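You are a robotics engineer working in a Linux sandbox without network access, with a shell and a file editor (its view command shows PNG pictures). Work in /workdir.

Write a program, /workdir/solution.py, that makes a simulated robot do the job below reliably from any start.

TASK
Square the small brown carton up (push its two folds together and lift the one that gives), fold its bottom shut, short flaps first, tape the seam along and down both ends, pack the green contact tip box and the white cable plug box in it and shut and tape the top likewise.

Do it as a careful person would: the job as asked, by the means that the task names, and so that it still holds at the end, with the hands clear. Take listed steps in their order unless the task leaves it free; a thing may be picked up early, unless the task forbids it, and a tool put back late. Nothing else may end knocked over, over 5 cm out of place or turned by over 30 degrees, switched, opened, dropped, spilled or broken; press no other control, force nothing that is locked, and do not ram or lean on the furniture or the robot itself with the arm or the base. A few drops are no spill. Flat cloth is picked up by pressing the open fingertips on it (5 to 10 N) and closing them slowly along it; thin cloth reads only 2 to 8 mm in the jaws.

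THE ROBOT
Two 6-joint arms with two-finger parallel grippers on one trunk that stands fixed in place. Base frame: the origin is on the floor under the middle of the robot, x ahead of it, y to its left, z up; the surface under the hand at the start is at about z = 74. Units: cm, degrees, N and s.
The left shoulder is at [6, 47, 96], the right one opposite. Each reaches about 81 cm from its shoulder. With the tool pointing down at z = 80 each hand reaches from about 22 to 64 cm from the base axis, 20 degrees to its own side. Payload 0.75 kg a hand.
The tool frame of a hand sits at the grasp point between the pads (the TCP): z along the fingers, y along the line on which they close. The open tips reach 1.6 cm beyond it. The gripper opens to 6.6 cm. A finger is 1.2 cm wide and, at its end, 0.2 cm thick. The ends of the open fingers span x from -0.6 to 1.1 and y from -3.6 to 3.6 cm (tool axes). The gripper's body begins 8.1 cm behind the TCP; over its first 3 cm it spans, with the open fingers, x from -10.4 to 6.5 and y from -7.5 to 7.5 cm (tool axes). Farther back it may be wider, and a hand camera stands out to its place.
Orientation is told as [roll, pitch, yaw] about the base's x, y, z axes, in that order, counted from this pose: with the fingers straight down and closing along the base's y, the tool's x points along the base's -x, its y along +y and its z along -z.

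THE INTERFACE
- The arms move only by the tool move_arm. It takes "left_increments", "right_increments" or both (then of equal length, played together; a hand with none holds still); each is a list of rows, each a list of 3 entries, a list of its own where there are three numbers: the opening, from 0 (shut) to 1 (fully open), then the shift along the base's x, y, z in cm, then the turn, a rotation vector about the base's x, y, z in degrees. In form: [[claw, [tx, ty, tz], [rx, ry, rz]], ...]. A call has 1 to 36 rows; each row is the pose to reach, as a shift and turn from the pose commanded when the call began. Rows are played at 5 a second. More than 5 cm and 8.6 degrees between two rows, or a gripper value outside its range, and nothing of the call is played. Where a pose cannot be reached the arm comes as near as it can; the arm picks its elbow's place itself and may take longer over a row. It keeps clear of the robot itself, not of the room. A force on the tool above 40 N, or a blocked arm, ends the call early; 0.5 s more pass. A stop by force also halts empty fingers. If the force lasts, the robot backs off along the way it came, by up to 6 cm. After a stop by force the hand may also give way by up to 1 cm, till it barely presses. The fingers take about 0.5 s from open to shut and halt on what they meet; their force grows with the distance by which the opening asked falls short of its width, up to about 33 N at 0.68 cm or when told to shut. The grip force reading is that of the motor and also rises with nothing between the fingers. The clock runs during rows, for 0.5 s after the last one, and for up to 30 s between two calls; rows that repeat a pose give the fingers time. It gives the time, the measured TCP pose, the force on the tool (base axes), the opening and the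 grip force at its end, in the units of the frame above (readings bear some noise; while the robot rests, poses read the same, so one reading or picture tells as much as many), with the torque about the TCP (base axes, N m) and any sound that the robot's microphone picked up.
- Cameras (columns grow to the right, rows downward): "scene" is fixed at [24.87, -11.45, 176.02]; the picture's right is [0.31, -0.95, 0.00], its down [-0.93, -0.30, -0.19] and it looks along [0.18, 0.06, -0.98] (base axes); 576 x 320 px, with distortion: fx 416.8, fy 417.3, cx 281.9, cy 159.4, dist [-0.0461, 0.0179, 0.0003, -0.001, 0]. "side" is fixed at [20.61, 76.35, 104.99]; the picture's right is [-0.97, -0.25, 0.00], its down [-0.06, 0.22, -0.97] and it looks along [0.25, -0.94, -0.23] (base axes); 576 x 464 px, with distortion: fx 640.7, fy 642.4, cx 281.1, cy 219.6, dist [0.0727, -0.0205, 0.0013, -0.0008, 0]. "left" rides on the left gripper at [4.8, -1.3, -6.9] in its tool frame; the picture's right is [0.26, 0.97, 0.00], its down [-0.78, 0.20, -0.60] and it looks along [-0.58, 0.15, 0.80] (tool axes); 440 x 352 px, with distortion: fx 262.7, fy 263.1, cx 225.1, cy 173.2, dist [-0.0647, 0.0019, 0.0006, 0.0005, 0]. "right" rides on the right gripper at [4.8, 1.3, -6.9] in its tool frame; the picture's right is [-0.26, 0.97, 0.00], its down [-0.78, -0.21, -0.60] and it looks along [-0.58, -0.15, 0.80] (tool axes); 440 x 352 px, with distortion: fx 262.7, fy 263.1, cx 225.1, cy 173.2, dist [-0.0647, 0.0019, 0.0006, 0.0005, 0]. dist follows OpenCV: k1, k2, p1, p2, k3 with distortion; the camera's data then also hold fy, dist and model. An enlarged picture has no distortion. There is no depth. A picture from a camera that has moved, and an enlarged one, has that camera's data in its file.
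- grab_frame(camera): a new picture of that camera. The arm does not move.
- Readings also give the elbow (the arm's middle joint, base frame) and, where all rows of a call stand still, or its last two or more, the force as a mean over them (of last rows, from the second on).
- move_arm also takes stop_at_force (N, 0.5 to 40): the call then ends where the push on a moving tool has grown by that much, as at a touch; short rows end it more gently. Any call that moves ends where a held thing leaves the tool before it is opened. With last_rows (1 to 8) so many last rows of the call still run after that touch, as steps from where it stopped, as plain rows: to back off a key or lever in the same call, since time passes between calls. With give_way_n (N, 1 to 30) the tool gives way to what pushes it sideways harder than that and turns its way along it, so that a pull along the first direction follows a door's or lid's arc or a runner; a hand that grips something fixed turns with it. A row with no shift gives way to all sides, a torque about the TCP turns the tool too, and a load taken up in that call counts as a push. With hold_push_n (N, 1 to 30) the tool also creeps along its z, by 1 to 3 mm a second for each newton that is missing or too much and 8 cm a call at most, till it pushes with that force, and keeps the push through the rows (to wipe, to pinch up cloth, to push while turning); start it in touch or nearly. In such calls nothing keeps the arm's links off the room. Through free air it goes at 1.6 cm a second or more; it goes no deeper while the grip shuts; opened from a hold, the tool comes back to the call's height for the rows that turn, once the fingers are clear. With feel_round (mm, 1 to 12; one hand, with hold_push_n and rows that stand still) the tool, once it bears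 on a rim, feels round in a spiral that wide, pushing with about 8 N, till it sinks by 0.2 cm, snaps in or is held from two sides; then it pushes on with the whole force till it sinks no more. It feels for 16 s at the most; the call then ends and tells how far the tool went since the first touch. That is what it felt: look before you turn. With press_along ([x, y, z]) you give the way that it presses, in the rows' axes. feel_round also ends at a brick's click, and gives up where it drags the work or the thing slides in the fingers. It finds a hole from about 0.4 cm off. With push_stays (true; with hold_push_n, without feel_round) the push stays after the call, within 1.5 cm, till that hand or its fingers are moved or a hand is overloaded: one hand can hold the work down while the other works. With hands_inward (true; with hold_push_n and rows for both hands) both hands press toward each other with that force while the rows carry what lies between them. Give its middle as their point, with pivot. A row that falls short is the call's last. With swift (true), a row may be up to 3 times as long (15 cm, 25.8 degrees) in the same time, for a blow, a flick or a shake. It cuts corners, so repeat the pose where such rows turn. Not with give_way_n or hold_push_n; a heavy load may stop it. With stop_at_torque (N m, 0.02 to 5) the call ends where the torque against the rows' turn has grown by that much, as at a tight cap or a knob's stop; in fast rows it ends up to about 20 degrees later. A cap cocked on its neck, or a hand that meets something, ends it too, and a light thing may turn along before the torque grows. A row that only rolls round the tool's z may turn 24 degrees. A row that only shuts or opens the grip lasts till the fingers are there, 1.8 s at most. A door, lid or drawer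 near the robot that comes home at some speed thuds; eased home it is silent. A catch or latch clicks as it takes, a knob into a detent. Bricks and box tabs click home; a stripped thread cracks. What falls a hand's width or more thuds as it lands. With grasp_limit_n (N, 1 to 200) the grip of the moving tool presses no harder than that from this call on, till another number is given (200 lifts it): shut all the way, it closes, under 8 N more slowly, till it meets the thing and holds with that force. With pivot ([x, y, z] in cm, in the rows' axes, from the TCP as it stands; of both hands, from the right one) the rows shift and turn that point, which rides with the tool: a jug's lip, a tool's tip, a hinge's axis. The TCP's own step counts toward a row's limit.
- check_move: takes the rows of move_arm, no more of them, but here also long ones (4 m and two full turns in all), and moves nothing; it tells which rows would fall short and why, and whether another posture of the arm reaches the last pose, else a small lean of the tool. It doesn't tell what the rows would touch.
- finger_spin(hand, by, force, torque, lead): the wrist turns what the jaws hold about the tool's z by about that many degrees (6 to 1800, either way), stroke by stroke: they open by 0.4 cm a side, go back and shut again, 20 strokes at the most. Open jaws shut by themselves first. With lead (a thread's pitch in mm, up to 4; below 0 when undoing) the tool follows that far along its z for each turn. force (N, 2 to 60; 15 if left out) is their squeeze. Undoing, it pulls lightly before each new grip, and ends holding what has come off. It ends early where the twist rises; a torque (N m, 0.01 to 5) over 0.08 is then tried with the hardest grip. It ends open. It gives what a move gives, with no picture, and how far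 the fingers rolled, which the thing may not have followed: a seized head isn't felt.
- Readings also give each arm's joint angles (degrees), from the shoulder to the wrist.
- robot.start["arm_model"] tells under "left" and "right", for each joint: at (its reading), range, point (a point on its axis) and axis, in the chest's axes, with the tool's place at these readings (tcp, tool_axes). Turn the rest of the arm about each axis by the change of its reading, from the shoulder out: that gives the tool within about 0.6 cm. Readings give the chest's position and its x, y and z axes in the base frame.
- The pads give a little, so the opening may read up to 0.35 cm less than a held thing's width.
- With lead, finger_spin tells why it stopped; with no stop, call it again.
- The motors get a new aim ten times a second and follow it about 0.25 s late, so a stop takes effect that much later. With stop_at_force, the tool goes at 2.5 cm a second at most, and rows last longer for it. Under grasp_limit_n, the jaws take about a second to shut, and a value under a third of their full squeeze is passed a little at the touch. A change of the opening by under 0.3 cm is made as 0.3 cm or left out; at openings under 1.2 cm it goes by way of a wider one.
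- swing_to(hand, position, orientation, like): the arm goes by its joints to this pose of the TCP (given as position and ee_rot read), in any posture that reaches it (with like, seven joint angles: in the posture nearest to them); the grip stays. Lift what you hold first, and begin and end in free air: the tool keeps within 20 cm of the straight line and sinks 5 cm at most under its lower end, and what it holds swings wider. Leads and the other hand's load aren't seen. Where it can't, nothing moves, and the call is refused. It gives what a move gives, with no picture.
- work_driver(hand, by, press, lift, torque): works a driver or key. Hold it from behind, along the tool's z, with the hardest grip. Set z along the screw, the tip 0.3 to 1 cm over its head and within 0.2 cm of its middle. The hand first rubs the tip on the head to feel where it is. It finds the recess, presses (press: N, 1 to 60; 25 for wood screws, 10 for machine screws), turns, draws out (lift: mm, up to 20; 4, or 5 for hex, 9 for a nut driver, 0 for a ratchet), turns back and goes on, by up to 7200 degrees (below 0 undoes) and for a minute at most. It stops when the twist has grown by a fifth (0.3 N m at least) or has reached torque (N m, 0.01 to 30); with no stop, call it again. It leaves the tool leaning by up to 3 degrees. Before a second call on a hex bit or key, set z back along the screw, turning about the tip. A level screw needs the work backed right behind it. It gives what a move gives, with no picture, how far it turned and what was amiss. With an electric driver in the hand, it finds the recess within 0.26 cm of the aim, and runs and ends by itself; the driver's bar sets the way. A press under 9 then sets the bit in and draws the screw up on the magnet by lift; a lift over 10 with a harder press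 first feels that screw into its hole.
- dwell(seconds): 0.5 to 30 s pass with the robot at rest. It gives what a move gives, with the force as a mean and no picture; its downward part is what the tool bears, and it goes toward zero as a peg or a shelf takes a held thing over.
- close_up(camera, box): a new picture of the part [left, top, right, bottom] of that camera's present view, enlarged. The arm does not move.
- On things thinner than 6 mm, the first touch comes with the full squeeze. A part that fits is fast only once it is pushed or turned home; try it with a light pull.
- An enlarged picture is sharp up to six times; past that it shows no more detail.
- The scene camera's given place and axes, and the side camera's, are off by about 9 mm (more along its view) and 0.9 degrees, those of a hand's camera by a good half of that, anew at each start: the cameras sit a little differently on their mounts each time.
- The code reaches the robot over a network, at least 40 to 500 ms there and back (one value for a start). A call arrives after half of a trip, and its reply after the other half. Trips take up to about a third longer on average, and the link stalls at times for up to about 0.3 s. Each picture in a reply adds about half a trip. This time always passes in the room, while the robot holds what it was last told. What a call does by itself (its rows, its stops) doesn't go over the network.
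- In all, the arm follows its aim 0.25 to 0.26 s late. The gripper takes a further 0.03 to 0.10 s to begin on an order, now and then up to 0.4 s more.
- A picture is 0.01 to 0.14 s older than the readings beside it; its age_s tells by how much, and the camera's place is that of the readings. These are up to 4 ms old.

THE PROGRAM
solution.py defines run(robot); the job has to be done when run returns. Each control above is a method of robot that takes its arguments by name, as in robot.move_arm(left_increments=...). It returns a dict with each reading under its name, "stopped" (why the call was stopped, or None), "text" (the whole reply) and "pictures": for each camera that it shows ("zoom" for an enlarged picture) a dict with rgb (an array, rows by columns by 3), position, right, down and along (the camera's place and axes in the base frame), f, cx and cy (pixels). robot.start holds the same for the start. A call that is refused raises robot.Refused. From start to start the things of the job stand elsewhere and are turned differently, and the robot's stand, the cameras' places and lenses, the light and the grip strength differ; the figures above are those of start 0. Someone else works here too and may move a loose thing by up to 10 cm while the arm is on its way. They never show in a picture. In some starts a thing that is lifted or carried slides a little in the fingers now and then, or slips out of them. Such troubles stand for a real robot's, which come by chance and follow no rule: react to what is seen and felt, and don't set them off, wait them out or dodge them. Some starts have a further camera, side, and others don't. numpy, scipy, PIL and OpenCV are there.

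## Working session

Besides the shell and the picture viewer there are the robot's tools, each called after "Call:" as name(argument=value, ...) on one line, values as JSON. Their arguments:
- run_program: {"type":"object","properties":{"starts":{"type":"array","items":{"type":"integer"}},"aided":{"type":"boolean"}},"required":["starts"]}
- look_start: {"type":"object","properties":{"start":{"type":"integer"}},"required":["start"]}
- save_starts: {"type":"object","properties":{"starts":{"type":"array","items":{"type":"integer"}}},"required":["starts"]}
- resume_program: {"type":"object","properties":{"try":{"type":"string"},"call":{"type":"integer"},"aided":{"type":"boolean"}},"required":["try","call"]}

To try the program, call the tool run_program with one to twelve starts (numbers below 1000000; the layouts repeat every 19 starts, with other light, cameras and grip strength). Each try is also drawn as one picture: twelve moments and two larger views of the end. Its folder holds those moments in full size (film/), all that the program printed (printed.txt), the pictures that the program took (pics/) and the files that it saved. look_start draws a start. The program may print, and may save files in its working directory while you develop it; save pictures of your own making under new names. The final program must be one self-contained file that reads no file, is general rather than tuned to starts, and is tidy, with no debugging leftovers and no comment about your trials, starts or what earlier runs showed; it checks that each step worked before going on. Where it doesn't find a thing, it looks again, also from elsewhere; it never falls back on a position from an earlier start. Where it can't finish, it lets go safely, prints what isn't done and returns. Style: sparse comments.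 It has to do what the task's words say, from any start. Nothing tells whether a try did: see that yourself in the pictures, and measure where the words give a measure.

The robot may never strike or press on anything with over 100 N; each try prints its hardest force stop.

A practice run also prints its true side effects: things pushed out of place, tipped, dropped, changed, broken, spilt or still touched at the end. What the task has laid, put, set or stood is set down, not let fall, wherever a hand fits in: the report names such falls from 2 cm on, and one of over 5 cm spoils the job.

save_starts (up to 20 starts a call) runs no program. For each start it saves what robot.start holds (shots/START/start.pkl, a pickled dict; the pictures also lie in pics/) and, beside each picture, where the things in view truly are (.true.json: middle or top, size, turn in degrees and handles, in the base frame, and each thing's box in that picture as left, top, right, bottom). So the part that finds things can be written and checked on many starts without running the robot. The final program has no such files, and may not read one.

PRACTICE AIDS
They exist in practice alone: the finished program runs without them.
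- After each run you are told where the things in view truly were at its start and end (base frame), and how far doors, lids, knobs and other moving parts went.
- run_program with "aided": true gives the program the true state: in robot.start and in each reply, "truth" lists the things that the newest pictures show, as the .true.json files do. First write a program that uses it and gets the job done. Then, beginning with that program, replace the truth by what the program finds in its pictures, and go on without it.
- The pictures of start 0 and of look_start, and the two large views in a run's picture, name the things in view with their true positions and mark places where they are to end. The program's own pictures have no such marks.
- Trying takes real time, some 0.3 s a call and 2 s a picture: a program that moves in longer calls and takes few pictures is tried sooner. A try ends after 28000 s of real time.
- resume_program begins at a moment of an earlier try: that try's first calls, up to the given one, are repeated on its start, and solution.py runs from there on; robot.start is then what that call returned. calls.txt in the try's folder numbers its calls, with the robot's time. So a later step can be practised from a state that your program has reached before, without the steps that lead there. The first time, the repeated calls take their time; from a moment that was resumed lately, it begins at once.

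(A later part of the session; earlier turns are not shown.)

```bash
cd /workdir; cat src/d_job.py
```

```text
# ---------------------------------------------------------------- the job

TRIES = 6
BOXES = (WHITE_BOX, GREEN_BOX)
YAWS = {FLAT: range(-130, -49, 4), GREEN_BOX: range(-90, 90, 9), WHITE_BOX: range(-90, 90, 9), GUN: range(-60, 61, 6),
        UPTURNED: range(-40, 41, 5), UPRIGHT: range(-40, 41, 5)}
# Angle of a short flap, and how far from its crease it is pushed.
SHORT_STROKE = ((20, 5.5), (50, 5.3), (75, 4.6), (95, 4.2), (115, 4.7), (132, 5.8))
# The finger that folds the far flap: across the carton, and up from its rim.
LONG_STROKE = ((6.2, 11), (6.2, 5.5), (5.2, 3.5), (3.7, 1.3), (3.3, 0.3), (3.3, 0.3))
# The tool and the roller in the gun's own frame. Leaning so, the gripper's bracket soon stops the gun's droop.
GUN_HOLD, ROLLER = Pose(vec(-8, -2.8, 2.1), aim(0, 38, 180)), vec(10.35, -6.1, 3)
GUN_HEAD = (GUN.solids[0], np.vstack([drum(1.2, (-2.4, 2.3)) + ROLLER, block((3,), (-3,), (0.6, 5.3))]))
# The roller's way: along the carton, up from its rim, the gun's forward lean; then its push along and up, where it lays tape.
TAPE_WAY = ((19, -4, 8, 0, 0), (15.5, -4.5, 8, 0, 0),
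            *((13.5, up, 8, -6, 1) for up in (-4.5, -2.7, -0.9)),
            (13.9, 2.3, 10, 0, 0), (11.2, 2.5, 14, 0, 0),
            *((along, 1.6, max(17, 5 - 4.3 * along), -2, -7) for along in range(11, -12, -2)),
            (-14.2, 1.4, 56, 0, 0), (-14.2, -0.6, 56, 0, 0),
            *((-13.5, up, 56, 6, -1) for up in (-0.6, -2.3, -4.1)),
            (-19, -3.5, 48, 0, 0), (-21, 5, 30, 0, 0))
# Hand-camera views for calibration: azimuth from the arm's own, lean, roll, distance.
SURVEY = {"left": [(-60, 55, -120, 34), (-50, 45, 165, 34), (-20, 35, -75, 34), (0, 15, -60, 28), (50, 25, 0, 34), (20, 55, -135, 34)],
          "right": [(-90, 45, -135, 34), (-30, 50, -120, 34), (-60, 0, -150, 28), (90, 45, 120, 34), (30, 55, 165, 34), (10, 40, -150, 28)]}


def looking(point, R, distance):
    """Pose from which the hand's camera sees the point between the open fingers."""
    return Pose(point - R @ (distance * vec(-0.42, 0, 0.9) + vec(4.8, 0, -6.9)), R, OPEN)


def held(droop, twist, slide):
    """The tool in the frame of a gun that has moved in the fingers."""
    return Pose(GUN_HOLD.p + slide * X, from_rotvec((0, droop, twist)).T @ GUN_HOLD.R)


class Job:
    def __init__(self, robot):
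        self.arms = Arms(robot)
        self.eyes = Eyes(self.arms)
        self.left, self.right = self.arms.left, self.arms.right
        self.places = {}
        self.floor = 95
        self.carton = FLAT

    # ------------------------------------------------------------ looking about

    def rest(self, *hands):
        self.arms.travel({hand: Pose(vec(24, -55 * hand.side, 110), aim(0, 10), OPEN) for hand in hands}, self.floor)

    def search(self, thing):
        """Find a thing anywhere on the table: from overhead, then with the hands' cameras."""
        last = self.places.get(thing)
        hand, view = self.left if thing in BOXES else self.right, self.eyes.view("scene")
        for ahead, aside in ((42, 0), (45, 20), (42, -15), (45, 40), (None, None)):
            for within in (16, np.inf):
                guess = spot(view, thing, YAWS[thing], hand.shoulder, last, within)
                if guess is not None:
                    place = self.eyes.locate(thing, guess, [view, self.eyes.place(self.eyes.shoot_round(thing.at(guess)))])
                    if place is not None:
                        return place
            if ahead is None:
                raise Trouble(f"cannot find the {thing.name}")
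            view = self.view_of(hand, vec(ahead, hand.shoulder[1] + aside * hand.side, TABLE), 10)

    def view_of(self, hand, point, lean):
        self.arms.travel({hand: looking(point, aim(bearing(point - hand.shoulder), lean), 46)}, self.floor)
        return self.eyes.view(hand.name)

    def search_sleeve(self):
        """From overhead alone a lean of its walls looks like a shift, so also look at it from the side."""
        overhead = self.eyes.view("scene")
        guesses = [spot(overhead, FLAT, YAWS[FLAT], self.right.shoulder, vec(0, 0, 0, angle), np.inf) for angle in (88, 65, 40, 8)]
        guesses = [guess for guess in guesses if guess is not None]
        for lean in (20, 5) if guesses else ():
            view = self.view_of(self.right, np.vstack(FLAT.at(guesses[0])).mean(axis=0), lean)
            places = [place for guess in guesses if (place := self.eyes.locate(FLAT, guess, [overhead, view])) is not None]
            if places:
                return max(places, key=lambda place: view.agreement(FLAT, place))
        raise Trouble("cannot find the carton")

    def glance(self, thing, *hands):
        """Bring a thing's place up to date without moving. False if it is not seen near its last place."""
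        views = [self.eyes.view(hand.name) for hand in hands]
        place = self.eyes.locate(thing, self.places[thing], views) if views and thing is not self.carton else None
        if place is None:
            views.append(self.eyes.place(self.eyes.shoot_round(thing.at(self.places[thing]))))
            place = self.eyes.locate(thing, self.places[thing], views)
        if place is not None:
            self.places[thing] = place
        return place is not None

    def find(self, thing):
        self.rest(*(hand for hand in (self.left, self.right) if not hand.busy))
        self.places[thing] = self.search_sleeve() if thing is FLAT else self.search(thing)

    def look(self, thing, *hands):
        if not self.glance(thing, *hands):
            self.find(thing)

    def approach(self, thing, plan):
        """Bring hands to the start of the paths that plan() gives, with the thing still where they expect it."""
        trusted, paths = False, plan()
        for _ in range(5):
            self.arms.travel(paths, self.floor)
            seen = self.glance(thing, *paths)
            if not seen and not trusted:
                self.find(thing)
            last, paths = paths, plan()
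            stayed = all(steps_between(last[hand][0], paths[hand][0], 1.8, 6) == 1 for hand in paths)
            if stayed and (seen or trusted):
                return paths
            trusted = stayed
        raise Trouble(f"the {thing.name} does not stay in place")

    def survey(self):
        self.rest(self.left, self.right)
        for _ in range(3):
            self.places = {thing: self.search(thing) for thing in (FLAT, *BOXES)}
            if self.calibrate():
                break
        else:
            raise Trouble("the hands' cameras do not agree with the overhead one")
        self.places[FLAT] = vec(*self.places[FLAT], 2)
        self.places[GUN] = self.search(GUN)
        self.rest(self.left, self.right)
        self.lay_out()

    def calibrate(self):
        shots = [self.eyes.shoot_round(thing.at(place)) for thing, place in self.places.items()]
        flat, along = on_table(self.places[FLAT]), heading(self.places[FLAT][2])
        middles = {self.left: (flat - 12 * along + sum(on_table(self.places[box]) for box in BOXES)) / 3,
                   self.right: flat + 8.5 * along}
        for hand, middle in middles.items():
            for azimuth, lean, roll, distance in SURVEY[hand.name]:
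                R = aim(bearing(middle - hand.shoulder) + hand.side * azimuth, lean, hand.side * roll)
                pose = looking(middle, R, distance)
                pose = shifted(pose, max(88 - hand.lowest(pose), 0) * Z)
                for _ in range(8):
                    excess = hand.stretch(pose) - np.clip(hand.stretch(pose), 22, 59.5)
                    pose = shifted(pose, 2 * np.sign(excess) * heading(bearing(hand.shoulder - middle)))
                if hand.plan([pose])[0] > 3:
                    self.arms.travel({hand: pose}, 88)
                    shots.append(self.eyes.shoot(hand.name))
            self.rest(hand)
        agreed = self.eyes.calibrate(shots, self.places)
        self.left.restart()
        self.right.restart()
        return agreed

    def lay_out(self):
        """Choose where on the table each stage of the work is done."""
        view = self.eyes.view("scene")
        colours = view.from_above(TABLE)
        taken = view.fill([solid for thing in (FLAT, *BOXES) for solid in thing.at(self.places[thing])])
        covered = cv2.dilate(sample(taken.astype(np.uint8), view.project(MAP + TABLE * Z)), np.ones((7, 7), np.uint8)) > 0
        top = blobs(closed(colours.blue | covered, 7), 7)[0]
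        middle = top[:, (MAP[0, :, 1] > -45) & (MAP[0, :, 1] < 25)]
        self.edge = np.percentile(MAP[middle.argmax(axis=0), 0, 0][middle.any(axis=0)], 30)
        self.free = (top | colours.white) & (MAP[..., 0] > self.edge + 1) & (MAP[..., 0] < max(self.edge + 34, 59))

        x = max(44, self.edge + 12)
        gun_side = np.vstack(GUN.at(self.places[GUN]))[:, 1].max()
        in_reach = self.left.shoulder[1] - 5.6 - np.sqrt(57 ** 2 - (x - self.left.shoulder[0]) ** 2)
        self.flat_place = vec(x, max(gun_side + 48, in_reach) - 12, -90)
        x = max(39, self.edge + 11)
        self.work_place = vec(x, -15, -68)
        self.tape_place = vec(x, 0.35 * (x - 39) - 16, -48)
        self.pack_place = vec(x, self.left.shoulder[1] - np.sqrt(60 ** 2 - (x - self.left.shoulder[0]) ** 2), -80)

    # ------------------------------------------------------------ moving things about

    def carried(self, thing, pose, target):
        """Where a pose on a thing gets to when the thing goes to the target place."""
        place = self.places[thing]
        turn = rot(Z, target[2] - place[2])
        return Pose(on_table(target) + turn @ (pose.p - on_table(place)), turn @ pose.R)

    def drag(self, hand, thing, plan, opening, above=5):
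        """Press the fingertips on a thing and slide it; plan() gives the point to press and the places to pass."""
        def paths():
            point, places = plan()
            touches = (by_tip(point, aim(bearing(point - hand.shoulder), *slant))
                       for slant in ((0, 0), (10, 0), (20, 90), (27, 90))[:2 if opening else 4])
            return {hand: hand.choose([shifted(touch, above * Z, opening), touch, *(self.carried(thing, touch, place) for place in places)]
                                      for touch in touches)}

        _, touch, *way = self.approach(thing, paths)[hand]
        end = plan()[1][-1]
        self.arms.move({hand: shifted(touch, Z)}, 1.5)
        self.arms.move({hand: touch}, 0.5, push={hand: (-7 * Z, TIP * Z)})
        for pose in way:
            self.arms.move({hand: pose}, 1.5, push={hand: (3 * unit(pose.p - hand.goal.p) - 7 * Z, TIP * Z)})
        probe("drag")
        self.arms.move({hand: [shifted(way[-1], up * Z) for up in (0, above + 1)]})
        self.places[thing][:3] = end
        self.look(thing)

    def box_grips(self, box, place, leans):
        return [Pose(on_table(place, box.size[2] - 0.9), aim(yaw, lean), OPEN) for lean in leans
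                for yaw in sorted((place[2], place[2] + 180), key=lambda yaw: abs(wrap(yaw + 35)))]

    def off_carton(self, pose):
        """How far the gripper keeps from the sides of the upright carton."""
        if self.carton is not UPRIGHT:
            return np.inf
        points = (pose.p + OUTLINE @ pose.R.T - on_table(self.places[UPRIGHT])) @ rot(Z, self.places[UPRIGHT][2])
        return (np.abs(points) - UPRIGHT.size / 2)[:, :2].max(axis=1).min()

    def pick_box(self, box, leans):
        """Take a box by its long sides and lift it; returns how the fingers lean."""
        hand = self.left

        def paths():
            grips = sorted(self.box_grips(box, self.places[box], leans), key=lambda grip: -min(self.off_carton(grip), 1))
            return [[shifted(grip, 8 * Z), grip] for grip in grips]

        def nearer():
            top, axis = on_table(self.places[box], box.size[2]), heading(self.places[box][2])
            shift = 6 * heading(bearing(hand.shoulder - top))
            return top + np.sign(axis @ shift) * (box.size[0] / 2 - 2) * axis, [self.places[box] + shift]

        for _ in range(6):
            if max(hand.plan(path)[0] for path in paths()) < 4:
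                self.drag(hand, box, nearer, 0)
                continue
            grip = self.approach(box, lambda: {hand: hand.choose(paths())})[hand][1]
            self.arms.move({hand: shifted(grip, 3 * Z)})
            self.arms.settle(hand)
            self.arms.move({hand: grip}, 1.0)
            if hand.at.p[2] - grip.p[2] < 0.8 and abs(self.arms.grip(hand, 0) - box.size[1]) < 0.5:
                hand.take(2, np.zeros(3), (box.at(self.places[box])[0] - grip.p) @ grip.R)
                self.arms.move({hand: shifted(grip, 8 * Z)})
                probe(f"lifted {hand.width}")
                return np.degrees(np.arccos(min(-grip.R[2, 2], 1)))
            self.arms.grip(hand, OPEN)
            self.arms.move({hand: shifted(grip, 8 * Z)})
        raise Trouble(f"cannot take hold of the {box.name}")

    def rooms_for(self, box):
        """Places where a box is out of the way and easy to pack from, the nearest first."""
        flat = np.vstack(FLAT.at(self.places[FLAT]) + FLAT.at(self.flat_place))
        squaring = Thing("", "", block((-18, 30), (-14, 14), (0,)), block((-29, 0), (-4.5, 4.5), (0,))).at(self.flat_place)
        carton = UPRIGHT.at((*self.pack_place, 0, 0, 0, 0))
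        others = [other.at(self.places[other])[0] for other in BOXES if other is not box]
        blocked = ~self.free | footprint([flat, *squaring, drum(17, (0,)) + on_table(self.work_place), *carton, *others], 1.0)
        tall = footprint(carton, 2.0) | (MAP[..., 0] < PLATFORM_FRONT + 3)
        x, y, yaw = self.places[box]
        moves = np.hypot(MAP[..., 0] - x, MAP[..., 1] - y)
        length, width = box.size[:2] / 2
        options = []
        for turned in (yaw, *range(-90, 90, 15)):
            grip = self.box_grips(box, (0, 0, turned), [20])[0]
            reach = np.linalg.norm(MAP + grip.p - WRIST * grip.R[:, 2] - self.left.shoulder, axis=2)
            needs = Thing("", "", box.solids[0], block((-2, 2), (-width - 1.7, width + 1.7), (0,))).at((0, 0, turned))
            cost = moves + abs(wrap(turned - yaw, 180)) / 20 + 100 * (reach > 58) + 400 * (MAP[..., 1] > 42)
            cost += 400 * share(blocked, stencil(needs, 0.4)) + 200 * share(tall, stencil([grip.p + OUTLINE[:8] @ grip.R.T]))
            options.append((cost.min(), vec(*MAP.reshape(-1, 3)[cost.argmin()][:2], turned)))
        options.sort(key=lambda option: option[0])
        return [room for cost, room in options if cost < options[0][0] + 20]

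    def set_box_down(self, box, lean):
        hand = self.left
        above, down = hand.choose([shifted(grip, 6 * Z), shifted(grip, -0.2 * Z)]
                                  for room in self.rooms_for(box) for grip in self.box_grips(box, room, [lean]))
        self.arms.travel({hand: [above, down]}, 82)
        self.arms.press({hand: down._replace(opening=0)}, speed=1.0)
        hand.free()
        self.arms.grip(hand, OPEN)
        self.arms.move({hand: above})
        self.places[box] = vec(*down.p[:2], bearing(down.R[:, 1]) - 90)
        self.look(box, hand)

    def clear_boxes(self):
        for _ in range(3):
            for box in sorted(BOXES, key=lambda box: -self.places[box][1]):
                miss = self.rooms_for(box)[0] - self.places[box]
                if np.linalg.norm(miss[:2]) > 1.5 or abs(wrap(miss[2], 180)) > 20:
                    self.set_box_down(box, self.pick_box(box, (0, 15, 25, 35, 42)))
        self.rest(self.left)

    # ------------------------------------------------------------ squaring up

    def slide_flat(self):
        def plan():
            """A flat only turns under the fingertips while it slides, so a short way is made longer."""
            start, end = self.places[FLAT][:3], self.flat_place
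            first, last = (on_table(place, 1.1) + 9.5 * heading(place[2]) for place in (start, end))
            lacking = np.clip(abs(end[2] - start[2]) - np.linalg.norm(last - first), 0, 10)
            return first, [(start + end) / 2 - lacking / 2 * X, end]

        for ease in (1, 1, 1, 1.5, 2, 2.5):
            if (np.abs(self.places[FLAT][:3] - self.flat_place) < ease * vec(1.8, 1.5, 5)).all():
                return
            self.drag(self.right, FLAT, plan, OPEN, 4 + 17 * sin(self.places[FLAT][3]))
        raise Trouble("cannot slide the flat carton into place")

    def at_near_fold(self, angle, back=0.0, up=0.0):
        """The left fingertips stand on the table against the lower layer, and lean away as the wall rises."""
        x, y, yaw = self.places[FLAT][:3]
        lean = np.interp(angle, (35, 80), (13, 50))
        corner = on_table((x, y), up + 1.2 * sin(lean)) - (12.07 + back) * heading(yaw)
        return Pose(corner - aim(yaw, lean) @ vec(-0.6, 0, TIP), aim(yaw, lean), 4.0)

    def far_fold(self, angle):
        x, y, yaw = self.places[FLAT][:3]
        return on_table((x, y), 0.7 + 17 * sin(angle)) + (12.4 + 17 * cos(angle)) * heading(yaw)

    def over_far_fold(self, angle, back=0.0, up=0.0):
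        """The right fingers overhang the fold, so that they push its upper layer."""
        yaw = self.places[FLAT][2]
        R = aim(yaw + 180, np.interp(angle, (10, 60), (-14, -22)))
        return Pose(self.far_fold(angle) + back * heading(yaw) + (up + 0.3 - angle / 150) * Z - R @ vec(-0.6, 0, 0.8), R, 5.0)

    def round_far_fold(self, angle, back=0.0, up=0.0, gap=0.0):
        """One right finger lies behind the fold, or a gap away from it; the other comes to bear on the top wall."""
        yaw = self.places[FLAT][2]
        R = aim(yaw + 180, 38, 90)
        depth, opening = (np.interp(angle, (35, 80), ends) for ends in ((1.3, 2.2), (6, 3.6)))
        tip = self.far_fold(angle) - depth * (Z + heading(yaw) / np.tan(np.radians(max(angle, 52))))
        return Pose(tip + back * heading(yaw) + up * Z + R @ vec(0, (opening - gap) / 2 * np.sign(R[2, 1]), -TIP), R, opening + gap)

    def squeeze(self, angle, far_pose):
        """Push the two folds together. Returns how far the right hand got beyond its goal."""
        along = heading(self.places[FLAT][2])
        force = np.interp(angle, (30, 50, 90), (12, 9, 5))
        down = np.interp(angle, (0, 75, 92), (0, 4, 11))
        push = {self.left: (0.7 * force * along - 4 * Z, TIP * Z), self.right: (-force * along - down * Z, TIP * Z)}
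        self.arms.press({self.left: self.at_near_fold(angle), self.right: far_pose}, push)
        probe(f"{angle:.0f} {F()}", True)
        return (far_pose.p - self.right.at.p) @ along

    def raise_walls(self, far_hand, angles):
        """Lift the far fold while squeezing. Returns the angle reached."""
        reached = self.places[FLAT][3]
        for angle in angles:
            if self.squeeze(angle, far_hand(angle)) < -1.7:
                break
            reached = angle
        return reached

    def set_stop(self, angle):
        """Stand the left fingertips just short of the near fold; the carton will slide up to them."""
        self.arms.move({self.left: self.at_near_fold(angle, 0.8, 1)})
        self.arms.settle(self.left)
        self.places[FLAT][:2] -= 0.8 * heading(self.places[FLAT][2])[:2]
        self.arms.move({self.left: [self.at_near_fold(angle)] * 2}, 0.5, push={self.left: (-4 * Z, TIP * Z)})

    def break_open(self):
        left, right, near, far = self.left, self.right, self.at_near_fold, self.over_far_fold
        self.slide_flat()
        self.approach(FLAT, lambda: {left: [near(0, 2, 5), near(0), near(80)], right: [far(0, 3, 5), far(0), far(80)]})
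        self.arms.move({right: far(0, 1.2, 1)})
        self.arms.settle(right)
        self.arms.move({right: far(0, 1.2)}, 0.6)
        self.set_stop(0)
        slack = 0
        for _ in range(3):
            beyond = self.squeeze(2, far(2, -slack))
            if beyond < 0.3:
                break
            slack += beyond
        reached = self.raise_walls(lambda angle: far(angle, -slack), (8, 18, 32, 55, 74))
        rest = max(2, reached - 55)
        self.arms.move({right: [far(angle, 0.3 - slack) for angle in np.linspace(reached, rest, 4)] + [far(rest, 4, 1), far(rest, 6, 6)]}, 1.2)
        self.arms.move({left: [near(reached, 1, 0.5), near(reached, 4, 6)]})
        self.places[FLAT] = vec(*self.places[FLAT][:3], rest)

    def bend_over(self):
        """Take the walls well past square, as far as they go; the creases spring back to square."""
        left, right, near, far = self.left, self.right, self.at_near_fold, self.round_far_fold

        def paths():
            angle = self.places[FLAT][3]
            return {left: [near(angle, 4, 5), near(angle), near(90)], right: [far(angle, 4, 5), far(angle), far(90), far(138)]}

        if self.places[FLAT][3] < 45 and abs(self.places[FLAT][1] - self.flat_place[1]) > 6:
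            self.slide_flat()
        self.approach(FLAT, paths)
        angle = self.places[FLAT][3]
        self.set_stop(angle)
        self.arms.move({right: [far(angle, 3), far(angle)]}, 1.2)
        if self.raise_walls(far, np.linspace(angle + 5, 97, 5)) > 90 and right.at.p[2] > right.goal.p[2] - 1.6:
            right.busy = True
            self.arms.press({right: far(98, gap=0.8)}, {right: (-2 * heading(self.places[FLAT][2]) - 13 * Z, TIP * Z)})
            probe("gap" + F(), True)
            self.arms.move({left: [near(90, 4, 2), near(90, 17, 5)]})
            for angle, force in ((107, 10), (120, 7), (130, 6), (138, 8)):
                self.arms.press({right: far(angle, gap=0.8)}, {right: (-force * Z, TIP * Z)})
                probe("over" + F(), True)
                if angle < 110 and right.at.p[2] < right.goal.p[2] - 1.4:
                    break
            self.arms.move({right: [far(back, 0.5, 0.6, 0.8) for back in (120, 100, 90, 90) if back < angle]}, 1.0)
            right.free()
            self.places[FLAT][3] = 88
        self.arms.press({left: backed(left.goal, 3), right: backed(right.goal, 8, OPEN)})

    def square_up(self):
        for _ in range(TRIES):
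            if self.places[FLAT][3] < 10:
                self.break_open()
            else:
                self.bend_over()
            probe("free", True)
            self.look(FLAT, self.right)
            if self.places[FLAT][3] > 84:
                return
        raise Trouble("cannot square the carton up")
```

```bash
cd /workdir; cat src/e_flaps.py src/f_tape.py
```

```text
    def stand_up(self):
        """Pinch the upper bottom flap and with it turn the carton bottom up, onto the work place."""
        hand = self.right

        def path(turn, slant):
            yaw, poses = self.places[FLAT][2], []
            start, end = on_table(self.places[FLAT], 8.85), on_table(self.work_place, 18)
            for done in np.linspace(0, 1, 13):
                tilt, over = min(135 * done, 90), max(done - 0.25, 0) / 0.75
                M = rot(Z, yaw + 90 + (self.work_place[2] - yaw + turn) * over) @ rot(Y, tilt)
                middle = start + (end - start) * vec(over, over, min(tilt / 30, 1))
                poses.append(Pose(middle + M @ vec(-12.2, 0, 8.7), M @ aim(slant, 90, -90)))
            return [shifted(backed(poses[0], 5), 2.2 * Z, OPEN), *poses, shifted(poses[-1], -4.6 * Z)]

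        self.rest(self.left)
        _, grip, *carry, down = self.approach(FLAT, lambda: {hand: hand.choose(
            path(turn, slant) for turn in (-180, 0) for slant in (25, 15, 35, 45))})[hand]
        self.arms.move({hand: grip}, 1.5)
        self.arms.settle(hand)
        self.arms.grip(hand, 0)
        probe(f"pinched {hand.width}", True)
        hand.take(1.1, 10 * Z)
        self.arms.move({hand: carry})
        probe(f"carried {hand.width}", True)
        self.arms.move({hand: [down] * 2}, 0.8)
        hand.free()
        self.arms.grip(hand, 4)
        self.arms.move({hand: backed(down, 6)})
        self.carton, self.floor = UPTURNED, 104
        self.places[UPTURNED] = vec(*self.work_place, 5, 0, 0, 0)
        self.rest(hand)
        self.look(UPTURNED)

    # ------------------------------------------------------------ folding the flaps

    def on_rim(self, along, across, up):
        """A point told from the middle of the carton's opening: to the right, away and up."""
        place = self.places[self.carton]
        return on_table(place, self.carton.size[2] + up) + rot(Z, place[2]) @ vec(along + across * sin(place[3]), across, 0)

    def toward(self, azimuth, lean, roll=0):
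        return aim(self.places[self.carton][2] + azimuth, lean, roll)

    def pinch(self, hand, plan):
        """Take a flap between the fingers; plan() gives paths from before it. Returns the rest of the one chosen."""
        _, grip, *rest = self.approach(self.carton, lambda: {hand: hand.choose(plan())})[hand]
        self.arms.move({hand: grip}, 1.5)
        self.arms.settle(hand)
        if not 0.1 < self.arms.grip(hand, 0) < 0.6:
            raise Trouble("missed the flap")
        probe(f"pinched {hand.width}", True)
        hand.busy = True
        return rest

    def unpinch(self, hand, opening):
        self.arms.grip(hand, opening)
        self.arms.move({hand: backed(hand.goal, 6.5)})
        hand.free()

    def is_at(self, target):
        return (np.abs(self.places[self.carton][:3] - target) < vec(1.2, 1.5, 3)).all()

    def bring(self, hand, target):
        """Slide the carton to a place by the flap that the hand holds."""
        for _ in range(3):
            self.look(self.carton)
            if self.is_at(target):
                return
            self.arms.move({hand: [self.carried(self.carton, hand.goal, target)] * 2}, 1.2, 3)
            self.places[self.carton][:3] = target

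    def twist_short_flap(self):
        """Paths that grip the left short flap from above and twist it inward."""
        yaw, skew = self.places[self.carton][2:4]
        for lean in (25, 35, 15):
            turns = [rot(Z, yaw - skew * (1 - angle / 60)) @ rot(Y, angle) for angle in (0, 25, 40, 55)]
            poses = [Pose(self.on_rim(-12.15, 0, 0) + turn @ vec(0, 1.5, 6.8), turn @ aim(90, lean)) for turn in turns]
            yield [backed(poses[0], 6.5, 4.6)] + poses

    def about_crease(self, side, pose, angle):
        """A pose turned inward about the crease of the far (1) or near (-1) long flap."""
        crease, turn = self.on_rim(0, 8.65 * side, 0), rot(heading(self.places[self.carton][2]), side * angle)
        return Pose(crease + turn @ (pose.p - crease), turn @ pose.R)

    def pinch_long_flap(self, side, target):
        """The left hand takes a long flap by its left end, in a way that lets it twist it and slide the carton."""
        def paths():
            for lean in (75, 85):
                grip = Pose(self.on_rim(-9.5, 8.65 * side, 6), self.toward(0, lean))
                twists = [self.about_crease(side, grip, angle) for angle in (0, 40, 80, 40)]
                moved = [self.carried(self.carton, pose, target) for pose in twists]
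                yield [backed(grip, 6.5, 4.6), *([grip, *moved] if side > 0 else [*twists, *moved[:1:-1]])]

        self.pinch(self.left, paths)

    def brace(self):
        """An open sleeve shears at any push, unless a short flap leans in between the long ones."""
        twists = self.pinch(self.right, self.twist_short_flap)
        self.arms.move({self.right: twists + twists[-1:]}, turn=4)
        probe("twisted", True)
        self.arms.move({self.right: twists[::-1]}, turn=4)
        self.unpinch(self.right, 3)
        self.places[self.carton][3] /= 2
        probe("braced", True)

    def at_short_flap(self, hand, angle, radius, across, swing, off=0.0):
        """Shut fingertips on the short flap at the hand's own end; leaning so, the gripper passes the long flaps' ends."""
        R = self.toward(90 + 90 * hand.side - swing, 48)
        along, up = 12.15 - radius * sin(angle) + (0.2 + off) * cos(angle), radius * cos(angle) + (0.2 + off) * sin(angle)
        corner = vec(np.interp(angle, (30, 50), (-0.6, 1.1)), 0, TIP)
        return Pose(self.on_rim(hand.side * along, across, up) - R @ corner, R, 0)

    def short_stroke(self, hand, first, last):
        def path(swing):
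            stroke = [self.at_short_flap(hand, angle, radius, np.interp(angle, (40, 90), (first, last)), swing)
                      for angle, radius in SHORT_STROKE]
            before = self.at_short_flap(hand, 0, 5.5, first, swing, 2.5)
            return [shifted(before, 6 * Z), before, *stroke, stroke[-1], backed(stroke[-1], 9), shifted(before, 6 * Z)]

        return hand.choose(map(path, (12, 20, 5)))

    def crease_short_flap(self, hand, path):
        """Bend it as far in as it goes; it springs back to a little above level."""
        self.arms.move({hand: path[1]})
        self.arms.settle(hand, within=0.4)
        self.arms.move({hand: path[2:5]}, 1.2)
        probe(F(), True)
        self.arms.move({hand: path[5:-2]}, 1.2)
        probe(F(), True)
        self.arms.move({hand: path[-2:]})
        probe(F(), True)

    def crease_left_flap(self):
        left, right = self.left, self.right
        paths = self.approach(self.carton, lambda: {
            left: self.short_stroke(left, -2.5, -2.5),
            right: right.choose([self.at_short_flap(right, 0, up, -2.5, swing, off) for up, off in ((11, 4), (1, 2.5), (1, 0))]
                                for swing in (12, 20, 30))})
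        self.arms.move({right: paths[right][1:]}, 1.5)
        self.crease_short_flap(left, paths[left])
        self.arms.move({right: paths[right][1::-1]})
        self.places[self.carton][3] = 0

    def twist(self, side, grip, *angles):
        self.arms.move({self.left: [shifted(self.about_crease(side, grip, angle), -Z) for angle in angles]}, turn=4)
        probe("twisted", True)

    def over_short_flaps(self, along, up):
        """Tilted so, the open right hand has a fingertip on the left short flap and a finger's back on the right one."""
        R = rot(heading(self.places[self.carton][2] + 90), 31) @ self.toward(90, 20)
        return Pose(self.on_rim(along, 1.2, up) - R @ vec(0.25, 3.5 * np.sign(R[2, 1]), TIP), R, OPEN)

    def onto_long_flap(self, side):
        """The right fingertips come down on a long flap so squarely that they also hold the carton in place."""
        across = heading(self.places[self.carton][2] + 90)
        return self.right.choose([by_tip(self.on_rim(6, 3.5 * side, up), rot(across, tilt) @ self.toward(90, lean), 0)
                                  for up in (11, 5, 0.3)] for tilt, lean in ((15, 0), (15, 8), (25, 8), (35, 8)))

    def take_over(self, side, grip, path):
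        """The right hand takes a long flap from the left one, so flat that pressing it does not shove the carton."""
        right = self.right
        self.twist(side, grip, 55, 72, 72)
        self.arms.move({right: path[:2]})
        for up in (3, 2.2, 1.6):
            self.arms.press({right: shifted(path[2], up * Z)}, {right: (-3 * Z, TIP * Z)}, 1.0)
            probe("taken" + F(), True)
            if right.at.p[2] > right.goal.p[2] + 0.1:
                break
        right.busy = True
        self.unpinch(self.left, 1.8)
        self.arms.press({right: path[2]}, {right: (-9 * Z, TIP * Z)}, 0.8)
        probe("pressed" + F(), True)

    def crease_flaps(self):
        """A long flap only passes over the short ones while both are held level."""
        left, right = self.left, self.right
        self.find(self.carton)
        self.pinch_long_flap(1, self.work_place)
        self.bring(left, self.work_place)
        grip = left.goal
        path = self.short_stroke(right, 6, 3.5)
        self.arms.travel({right: path}, self.floor)
        self.crease_short_flap(right, path)
        clear, *down = (self.over_short_flaps(*step) for step in ((-6.2, 13), (-6.2, 5), (-5.8, 2), (-5.5, -1.2)))
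        onto = self.onto_long_flap(1)
        self.arms.travel({right: [clear, *down, clear, *onto]}, self.floor)
        self.arms.move({right: down[0]})
        self.arms.move({right: down[1:]}, 1.2)
        probe("both" + F(), True)
        self.twist(1, grip, 25, 45, 45)
        self.arms.move({right: [down[1], clear, onto[0]]}, 1.8)
        self.take_over(1, grip, onto)
        self.places[self.carton][4:] = 90, 0, 90

        self.pinch_long_flap(-1, self.tape_place)
        grip = left.goal
        self.twist(-1, grip, 25, 40, 60, 80, 80, 60)
        self.arms.move({right: [shifted(onto[2], 1.6 * Z), *onto[1::-1]], left: self.about_crease(-1, grip, 40)}, 1.5)
        right.free()
        self.rest(right)
        self.places[self.carton][4:6] = 35
        self.bring(left, self.tape_place)

    def fold_long_flaps(self):
        """The right hand takes the near flap over; the left folds the far one and ends up holding both."""
        left, right = self.left, self.right
        onto = self.onto_long_flap(-1)
        self.arms.travel({right: onto}, self.floor)
        self.take_over(-1, self.about_crease(-1, left.goal, -40), onto)
        self.places[self.carton][5:] = 90
        path = self.approach(self.carton, lambda: {left: left.choose(
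            [by_corner(self.on_rim(-3, across - OPEN / 2, up), self.toward(0, lean), OPEN) for across, up in LONG_STROKE]
            for lean in (45, 35, 52))})[left]
        self.arms.move({left: path[1:]}, 1.0, push={left: (-9 * Z, TIP * Z)})
        probe("down" + F(), True)
        self.arms.move({right: onto[1::-1]})
        probe("shut" + F(), True)
        self.places[self.carton][4] = 90
        left.busy, right.busy = True, False

    # ------------------------------------------------------------ taping

    def gun_grip(self, place):
        turn = rot(Z, place[2])
        return Pose(on_table(place) + turn @ self.gun_hold.p, turn @ GUN_HOLD.R, 5.3)

    def take_gun(self):
        hand, self.gun_hold = self.right, held(9, 0, 0)

        def path():
            grip = self.gun_grip(self.places[GUN])
            return {hand: [shifted(grip, vec(-2, 0, 9), 5.3), grip]}

        grip = self.approach(GUN, path)[hand][1]
        self.arms.move({hand: shifted(grip, 4.5 * Z)})
        self.arms.settle(hand)
        self.arms.move({hand: [grip] * 2}, 1.0)
        probe("gun", True)
        if not 1.9 < self.arms.grip(hand, 0) < 2.35:
            self.arms.grip(hand, 5.3)
            self.arms.move({hand: shifted(grip, 7 * Z)})
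            raise Trouble("cannot take hold of the tape gun")
        hand.take(2.5, vec(4, 1, 0) @ GUN_HOLD.R, (block((-18.4, 11.6), (-7.3, 5.3), (-1, 5.3)) - GUN_HOLD.p) @ GUN_HOLD.R)
        if self.gun_home is None:
            self.gun_home = self.places[GUN]

    def put_gun_back(self):
        hand, grip = self.right, self.gun_grip(self.gun_home)
        if hand.at.p[1] > -55:
            self.arms.travel({hand: self.hanging()}, self.on_rim(0, 0, 4)[2])
        self.arms.travel({hand: [shifted(grip, 4 * Z), grip]}, 78)
        self.arms.settle(hand)
        self.arms.press({hand: shifted(grip, -0.2 * Z)}, speed=0.8)
        hand.free()
        self.arms.grip(hand, 5.3)
        self.arms.move({hand: shifted(grip, 7 * Z)})
        self.places[GUN] = self.gun_home

    def roller_at(self, step, off=0.0):
        """The gun is pulled from right to left, head down, its handle leading."""
        along, up, lean = step[:3]
        back = heading(self.places[self.carton][2])
        across = np.cross(back, Z)
        gun = rot(back, self.gun_tilt) @ rot(across, lean) @ np.column_stack([-Z, back, across])
        roller = self.on_rim(along, 0, up) - (off * unit(self.roller_push(step)) if any(step[3:]) else 0)
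        return Pose(roller + gun @ (self.gun_hold.p - ROLLER), gun @ self.gun_hold.R)

    def roller_push(self, step):
        return step[3] * heading(self.places[self.carton][2]) + step[4] * Z

    def hanging(self):
        """Here the gun can turn between lying and hanging, low over the table and clear of the carton."""
        return Pose(vec(self.work_place[0] + 7, -60, 100), self.roller_at(TAPE_WAY[0]).R)

    def tilt_gun(self):
        """Tilt the gun sideways no more than the wrist needs."""
        for self.gun_tilt in (3, 6, 9, 12):
            path = [self.hanging(), *map(self.roller_at, TAPE_WAY)]
            if self.right.plan(path)[0] > 5:
                break
        log("  tilt", self.gun_tilt, self.right.plan(path)[0])
        return path

    def see_hold(self):
        """Find from overhead how the gun has drooped and slid in the fingers."""
        def head(x):
            return [tool.p + (corners - held(*x).p) @ held(*x).R @ tool.R.T for corners in GUN_HEAD]

        tool, usual = self.right.at, vec(9, 0, 0)
        view = self.eyes.place(self.eyes.shoot_round(head(usual), 8))
        x, unsure, fitting = fit_outlines(lambda x: ([view], [head(x)]), usual, vec(6, 1, 2), ["orange"], 3)
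        log("  hold", x, unsure, fitting)
        pickle.dump(({'zoom': {k: v for k, v in view.__dict__.items() if k != 'colours'}}, tuple(tool), self.arms.robot.truth, self.places[self.carton]), open(f'gun_{self.arms.robot.n}.pkl', 'wb'))  # dev
        if fitting > 0.5 and unsure[0] < 0.7 and unsure[2] < 0.8 and abs(x[2]) < 2.5:
            self.gun_hold = held(*x)
            return True
        return False

    def bring_gun(self):
        self.arms.travel({self.right: self.tilt_gun()}, 79)
        for step in ((21, -2, -20), (20, -2, -8), (19, -3, 5)):
            pose = shifted(self.roller_at(step), 4 * heading(self.places[self.carton][2] - 90))
            if self.right.plan([self.right.goal, pose])[0] > 3:
                self.arms.move({self.right: [pose] * 2})
                if self.see_hold():
                    self.tilt_gun()
                    self.arms.move({self.right: self.roller_at(TAPE_WAY[0])})
                    self.arms.settle(self.right)
                    return
        raise Trouble("the tape gun does not sit well in the hand")

    def anchor(self):
        """Hold the carton down beside the seam, out of the gun's way."""
        hand = self.left
        path = hand.choose([by_corner(self.on_rim(-9, 6.5, up), self.toward(azimuth, lean), 0) for up in (4, 0.3)]
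                           for lean in (55, 45) for azimuth in (-50, -42, -58))
        self.arms.press({hand: shifted(hand.goal, 2 * Z)})
        self.arms.travel({hand: path}, self.on_rim(0, 0, 3)[2])
        self.arms.press({hand: path[1]}, {hand: (-13 * Z, TIP * Z)})
        hand.busy = True
        probe("anchor" + F(), True)

    def roll(self, steps, bare):
        """Roll tape on. It is heard coming off the roll; if not, go on a little, then press deeper."""
        push = {self.right: (self.roller_push(steps[0]), (ROLLER - self.gun_hold.p) @ self.gun_hold.R)}
        ahead = deeper = 0
        due = self.arms.rips
        for last, step in zip(steps[:1] + steps, steps):
            due = max(due + 1, self.arms.rips)
            while True:
                self.arms.move({self.right: [self.roller_at(step + ahead * np.subtract(step, last), -deeper)] * 2}, 1.0, 4, push)
                gshow((step[:2], ahead, round(deeper, 1)))
                if self.arms.rips >= due:
                    bare.remove(step)
                    break
                if step != last and not ahead:
                    ahead = 0.4
                elif deeper < 1.5:
                    deeper += 0.4
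                elif last in bare and last != step:
                    raise Trouble("the tape does not take")
                else:
                    due, deeper = self.arms.rips, 0.8
                    break

    def lay_tape(self, bare):
        """Pass along the seam, pressing where it is bare. The left hand makes way once the tape holds the flaps."""
        self.bring_gun()
        passed = []
        try:
            for (left_half, pressing, *_), steps in groupby(TAPE_WAY, lambda step: (step[0] < 2, step in bare, *step[3:])):
                steps = list(steps)
                if not self.left.busy or left_half and self.left.opening:
                    self.anchor()
                passed += steps
                if pressing:
                    self.roll(steps, bare)
                else:
                    self.arms.move({self.right: [self.roller_at(step, 2.5) for step in steps]}, 1.0, 4)
                    gshow(steps[-1][:2])
        except Trouble:
            here = min(range(len(passed)), key=lambda i: np.linalg.norm(self.roller_at(passed[i]).p - self.right.at.p))
            self.arms.move({self.right: [self.roller_at(step, 3) for step in passed[here::-1]]}, 1.5)
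            raise
        self.arms.press({self.left: shifted(self.left.goal, 4 * Z)})
        self.left.free()
        self.floor = self.on_rim(0, 0, 4)[2]
        self.rest(self.left)

    def bare_steps(self):
        """The steps along the top where no tape is to be seen."""
        self.look(self.carton)
        view = self.eyes.place(self.eyes.shoot_round(self.carton.at(self.places[self.carton])))
        bare = set()
        for step in TAPE_WAY:
            if step[4] < -2:
                patch = vec(*[[self.on_rim(step[0] + along, across, 0) for along in (-0.3, 0, 0.3)] for across in np.arange(-3, 3.1, 0.2)])
                log("  seen", step[0], sample(view.colours.orange.astype(np.float32), view.project(patch)).mean())
                if sample(view.colours.orange.astype(np.float32), view.project(patch)).mean() < 0.25:
                    bare.add(step)
        return bare

    def tape(self):
        bare, passes = {step for step in TAPE_WAY if any(step[3:])}, 0
        self.gun_home, self.gun_tilt = None, 3
        self.look(self.carton)
        self.find(GUN)
        for _ in range(TRIES):
            with carrying_on():
                if not self.right.busy:
                    self.take_gun()
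                if bare:
                    self.lay_tape(bare)
                    passes += 1
            if self.right.busy:
                with carrying_on():
                    self.put_gun_back()
            if self.right.busy:
                continue
            self.find(GUN)
            if not self.left.busy:
                bare = {step for step in bare if passes < 2 and step[4] > -2} | self.bare_steps()
                if not bare and (np.abs(self.places[GUN] - self.gun_home) < vec(2, 2, 12)).all():
                    return
        raise Trouble("the seam is not taped all along" if bare else "the tape gun is not back in its place")
```

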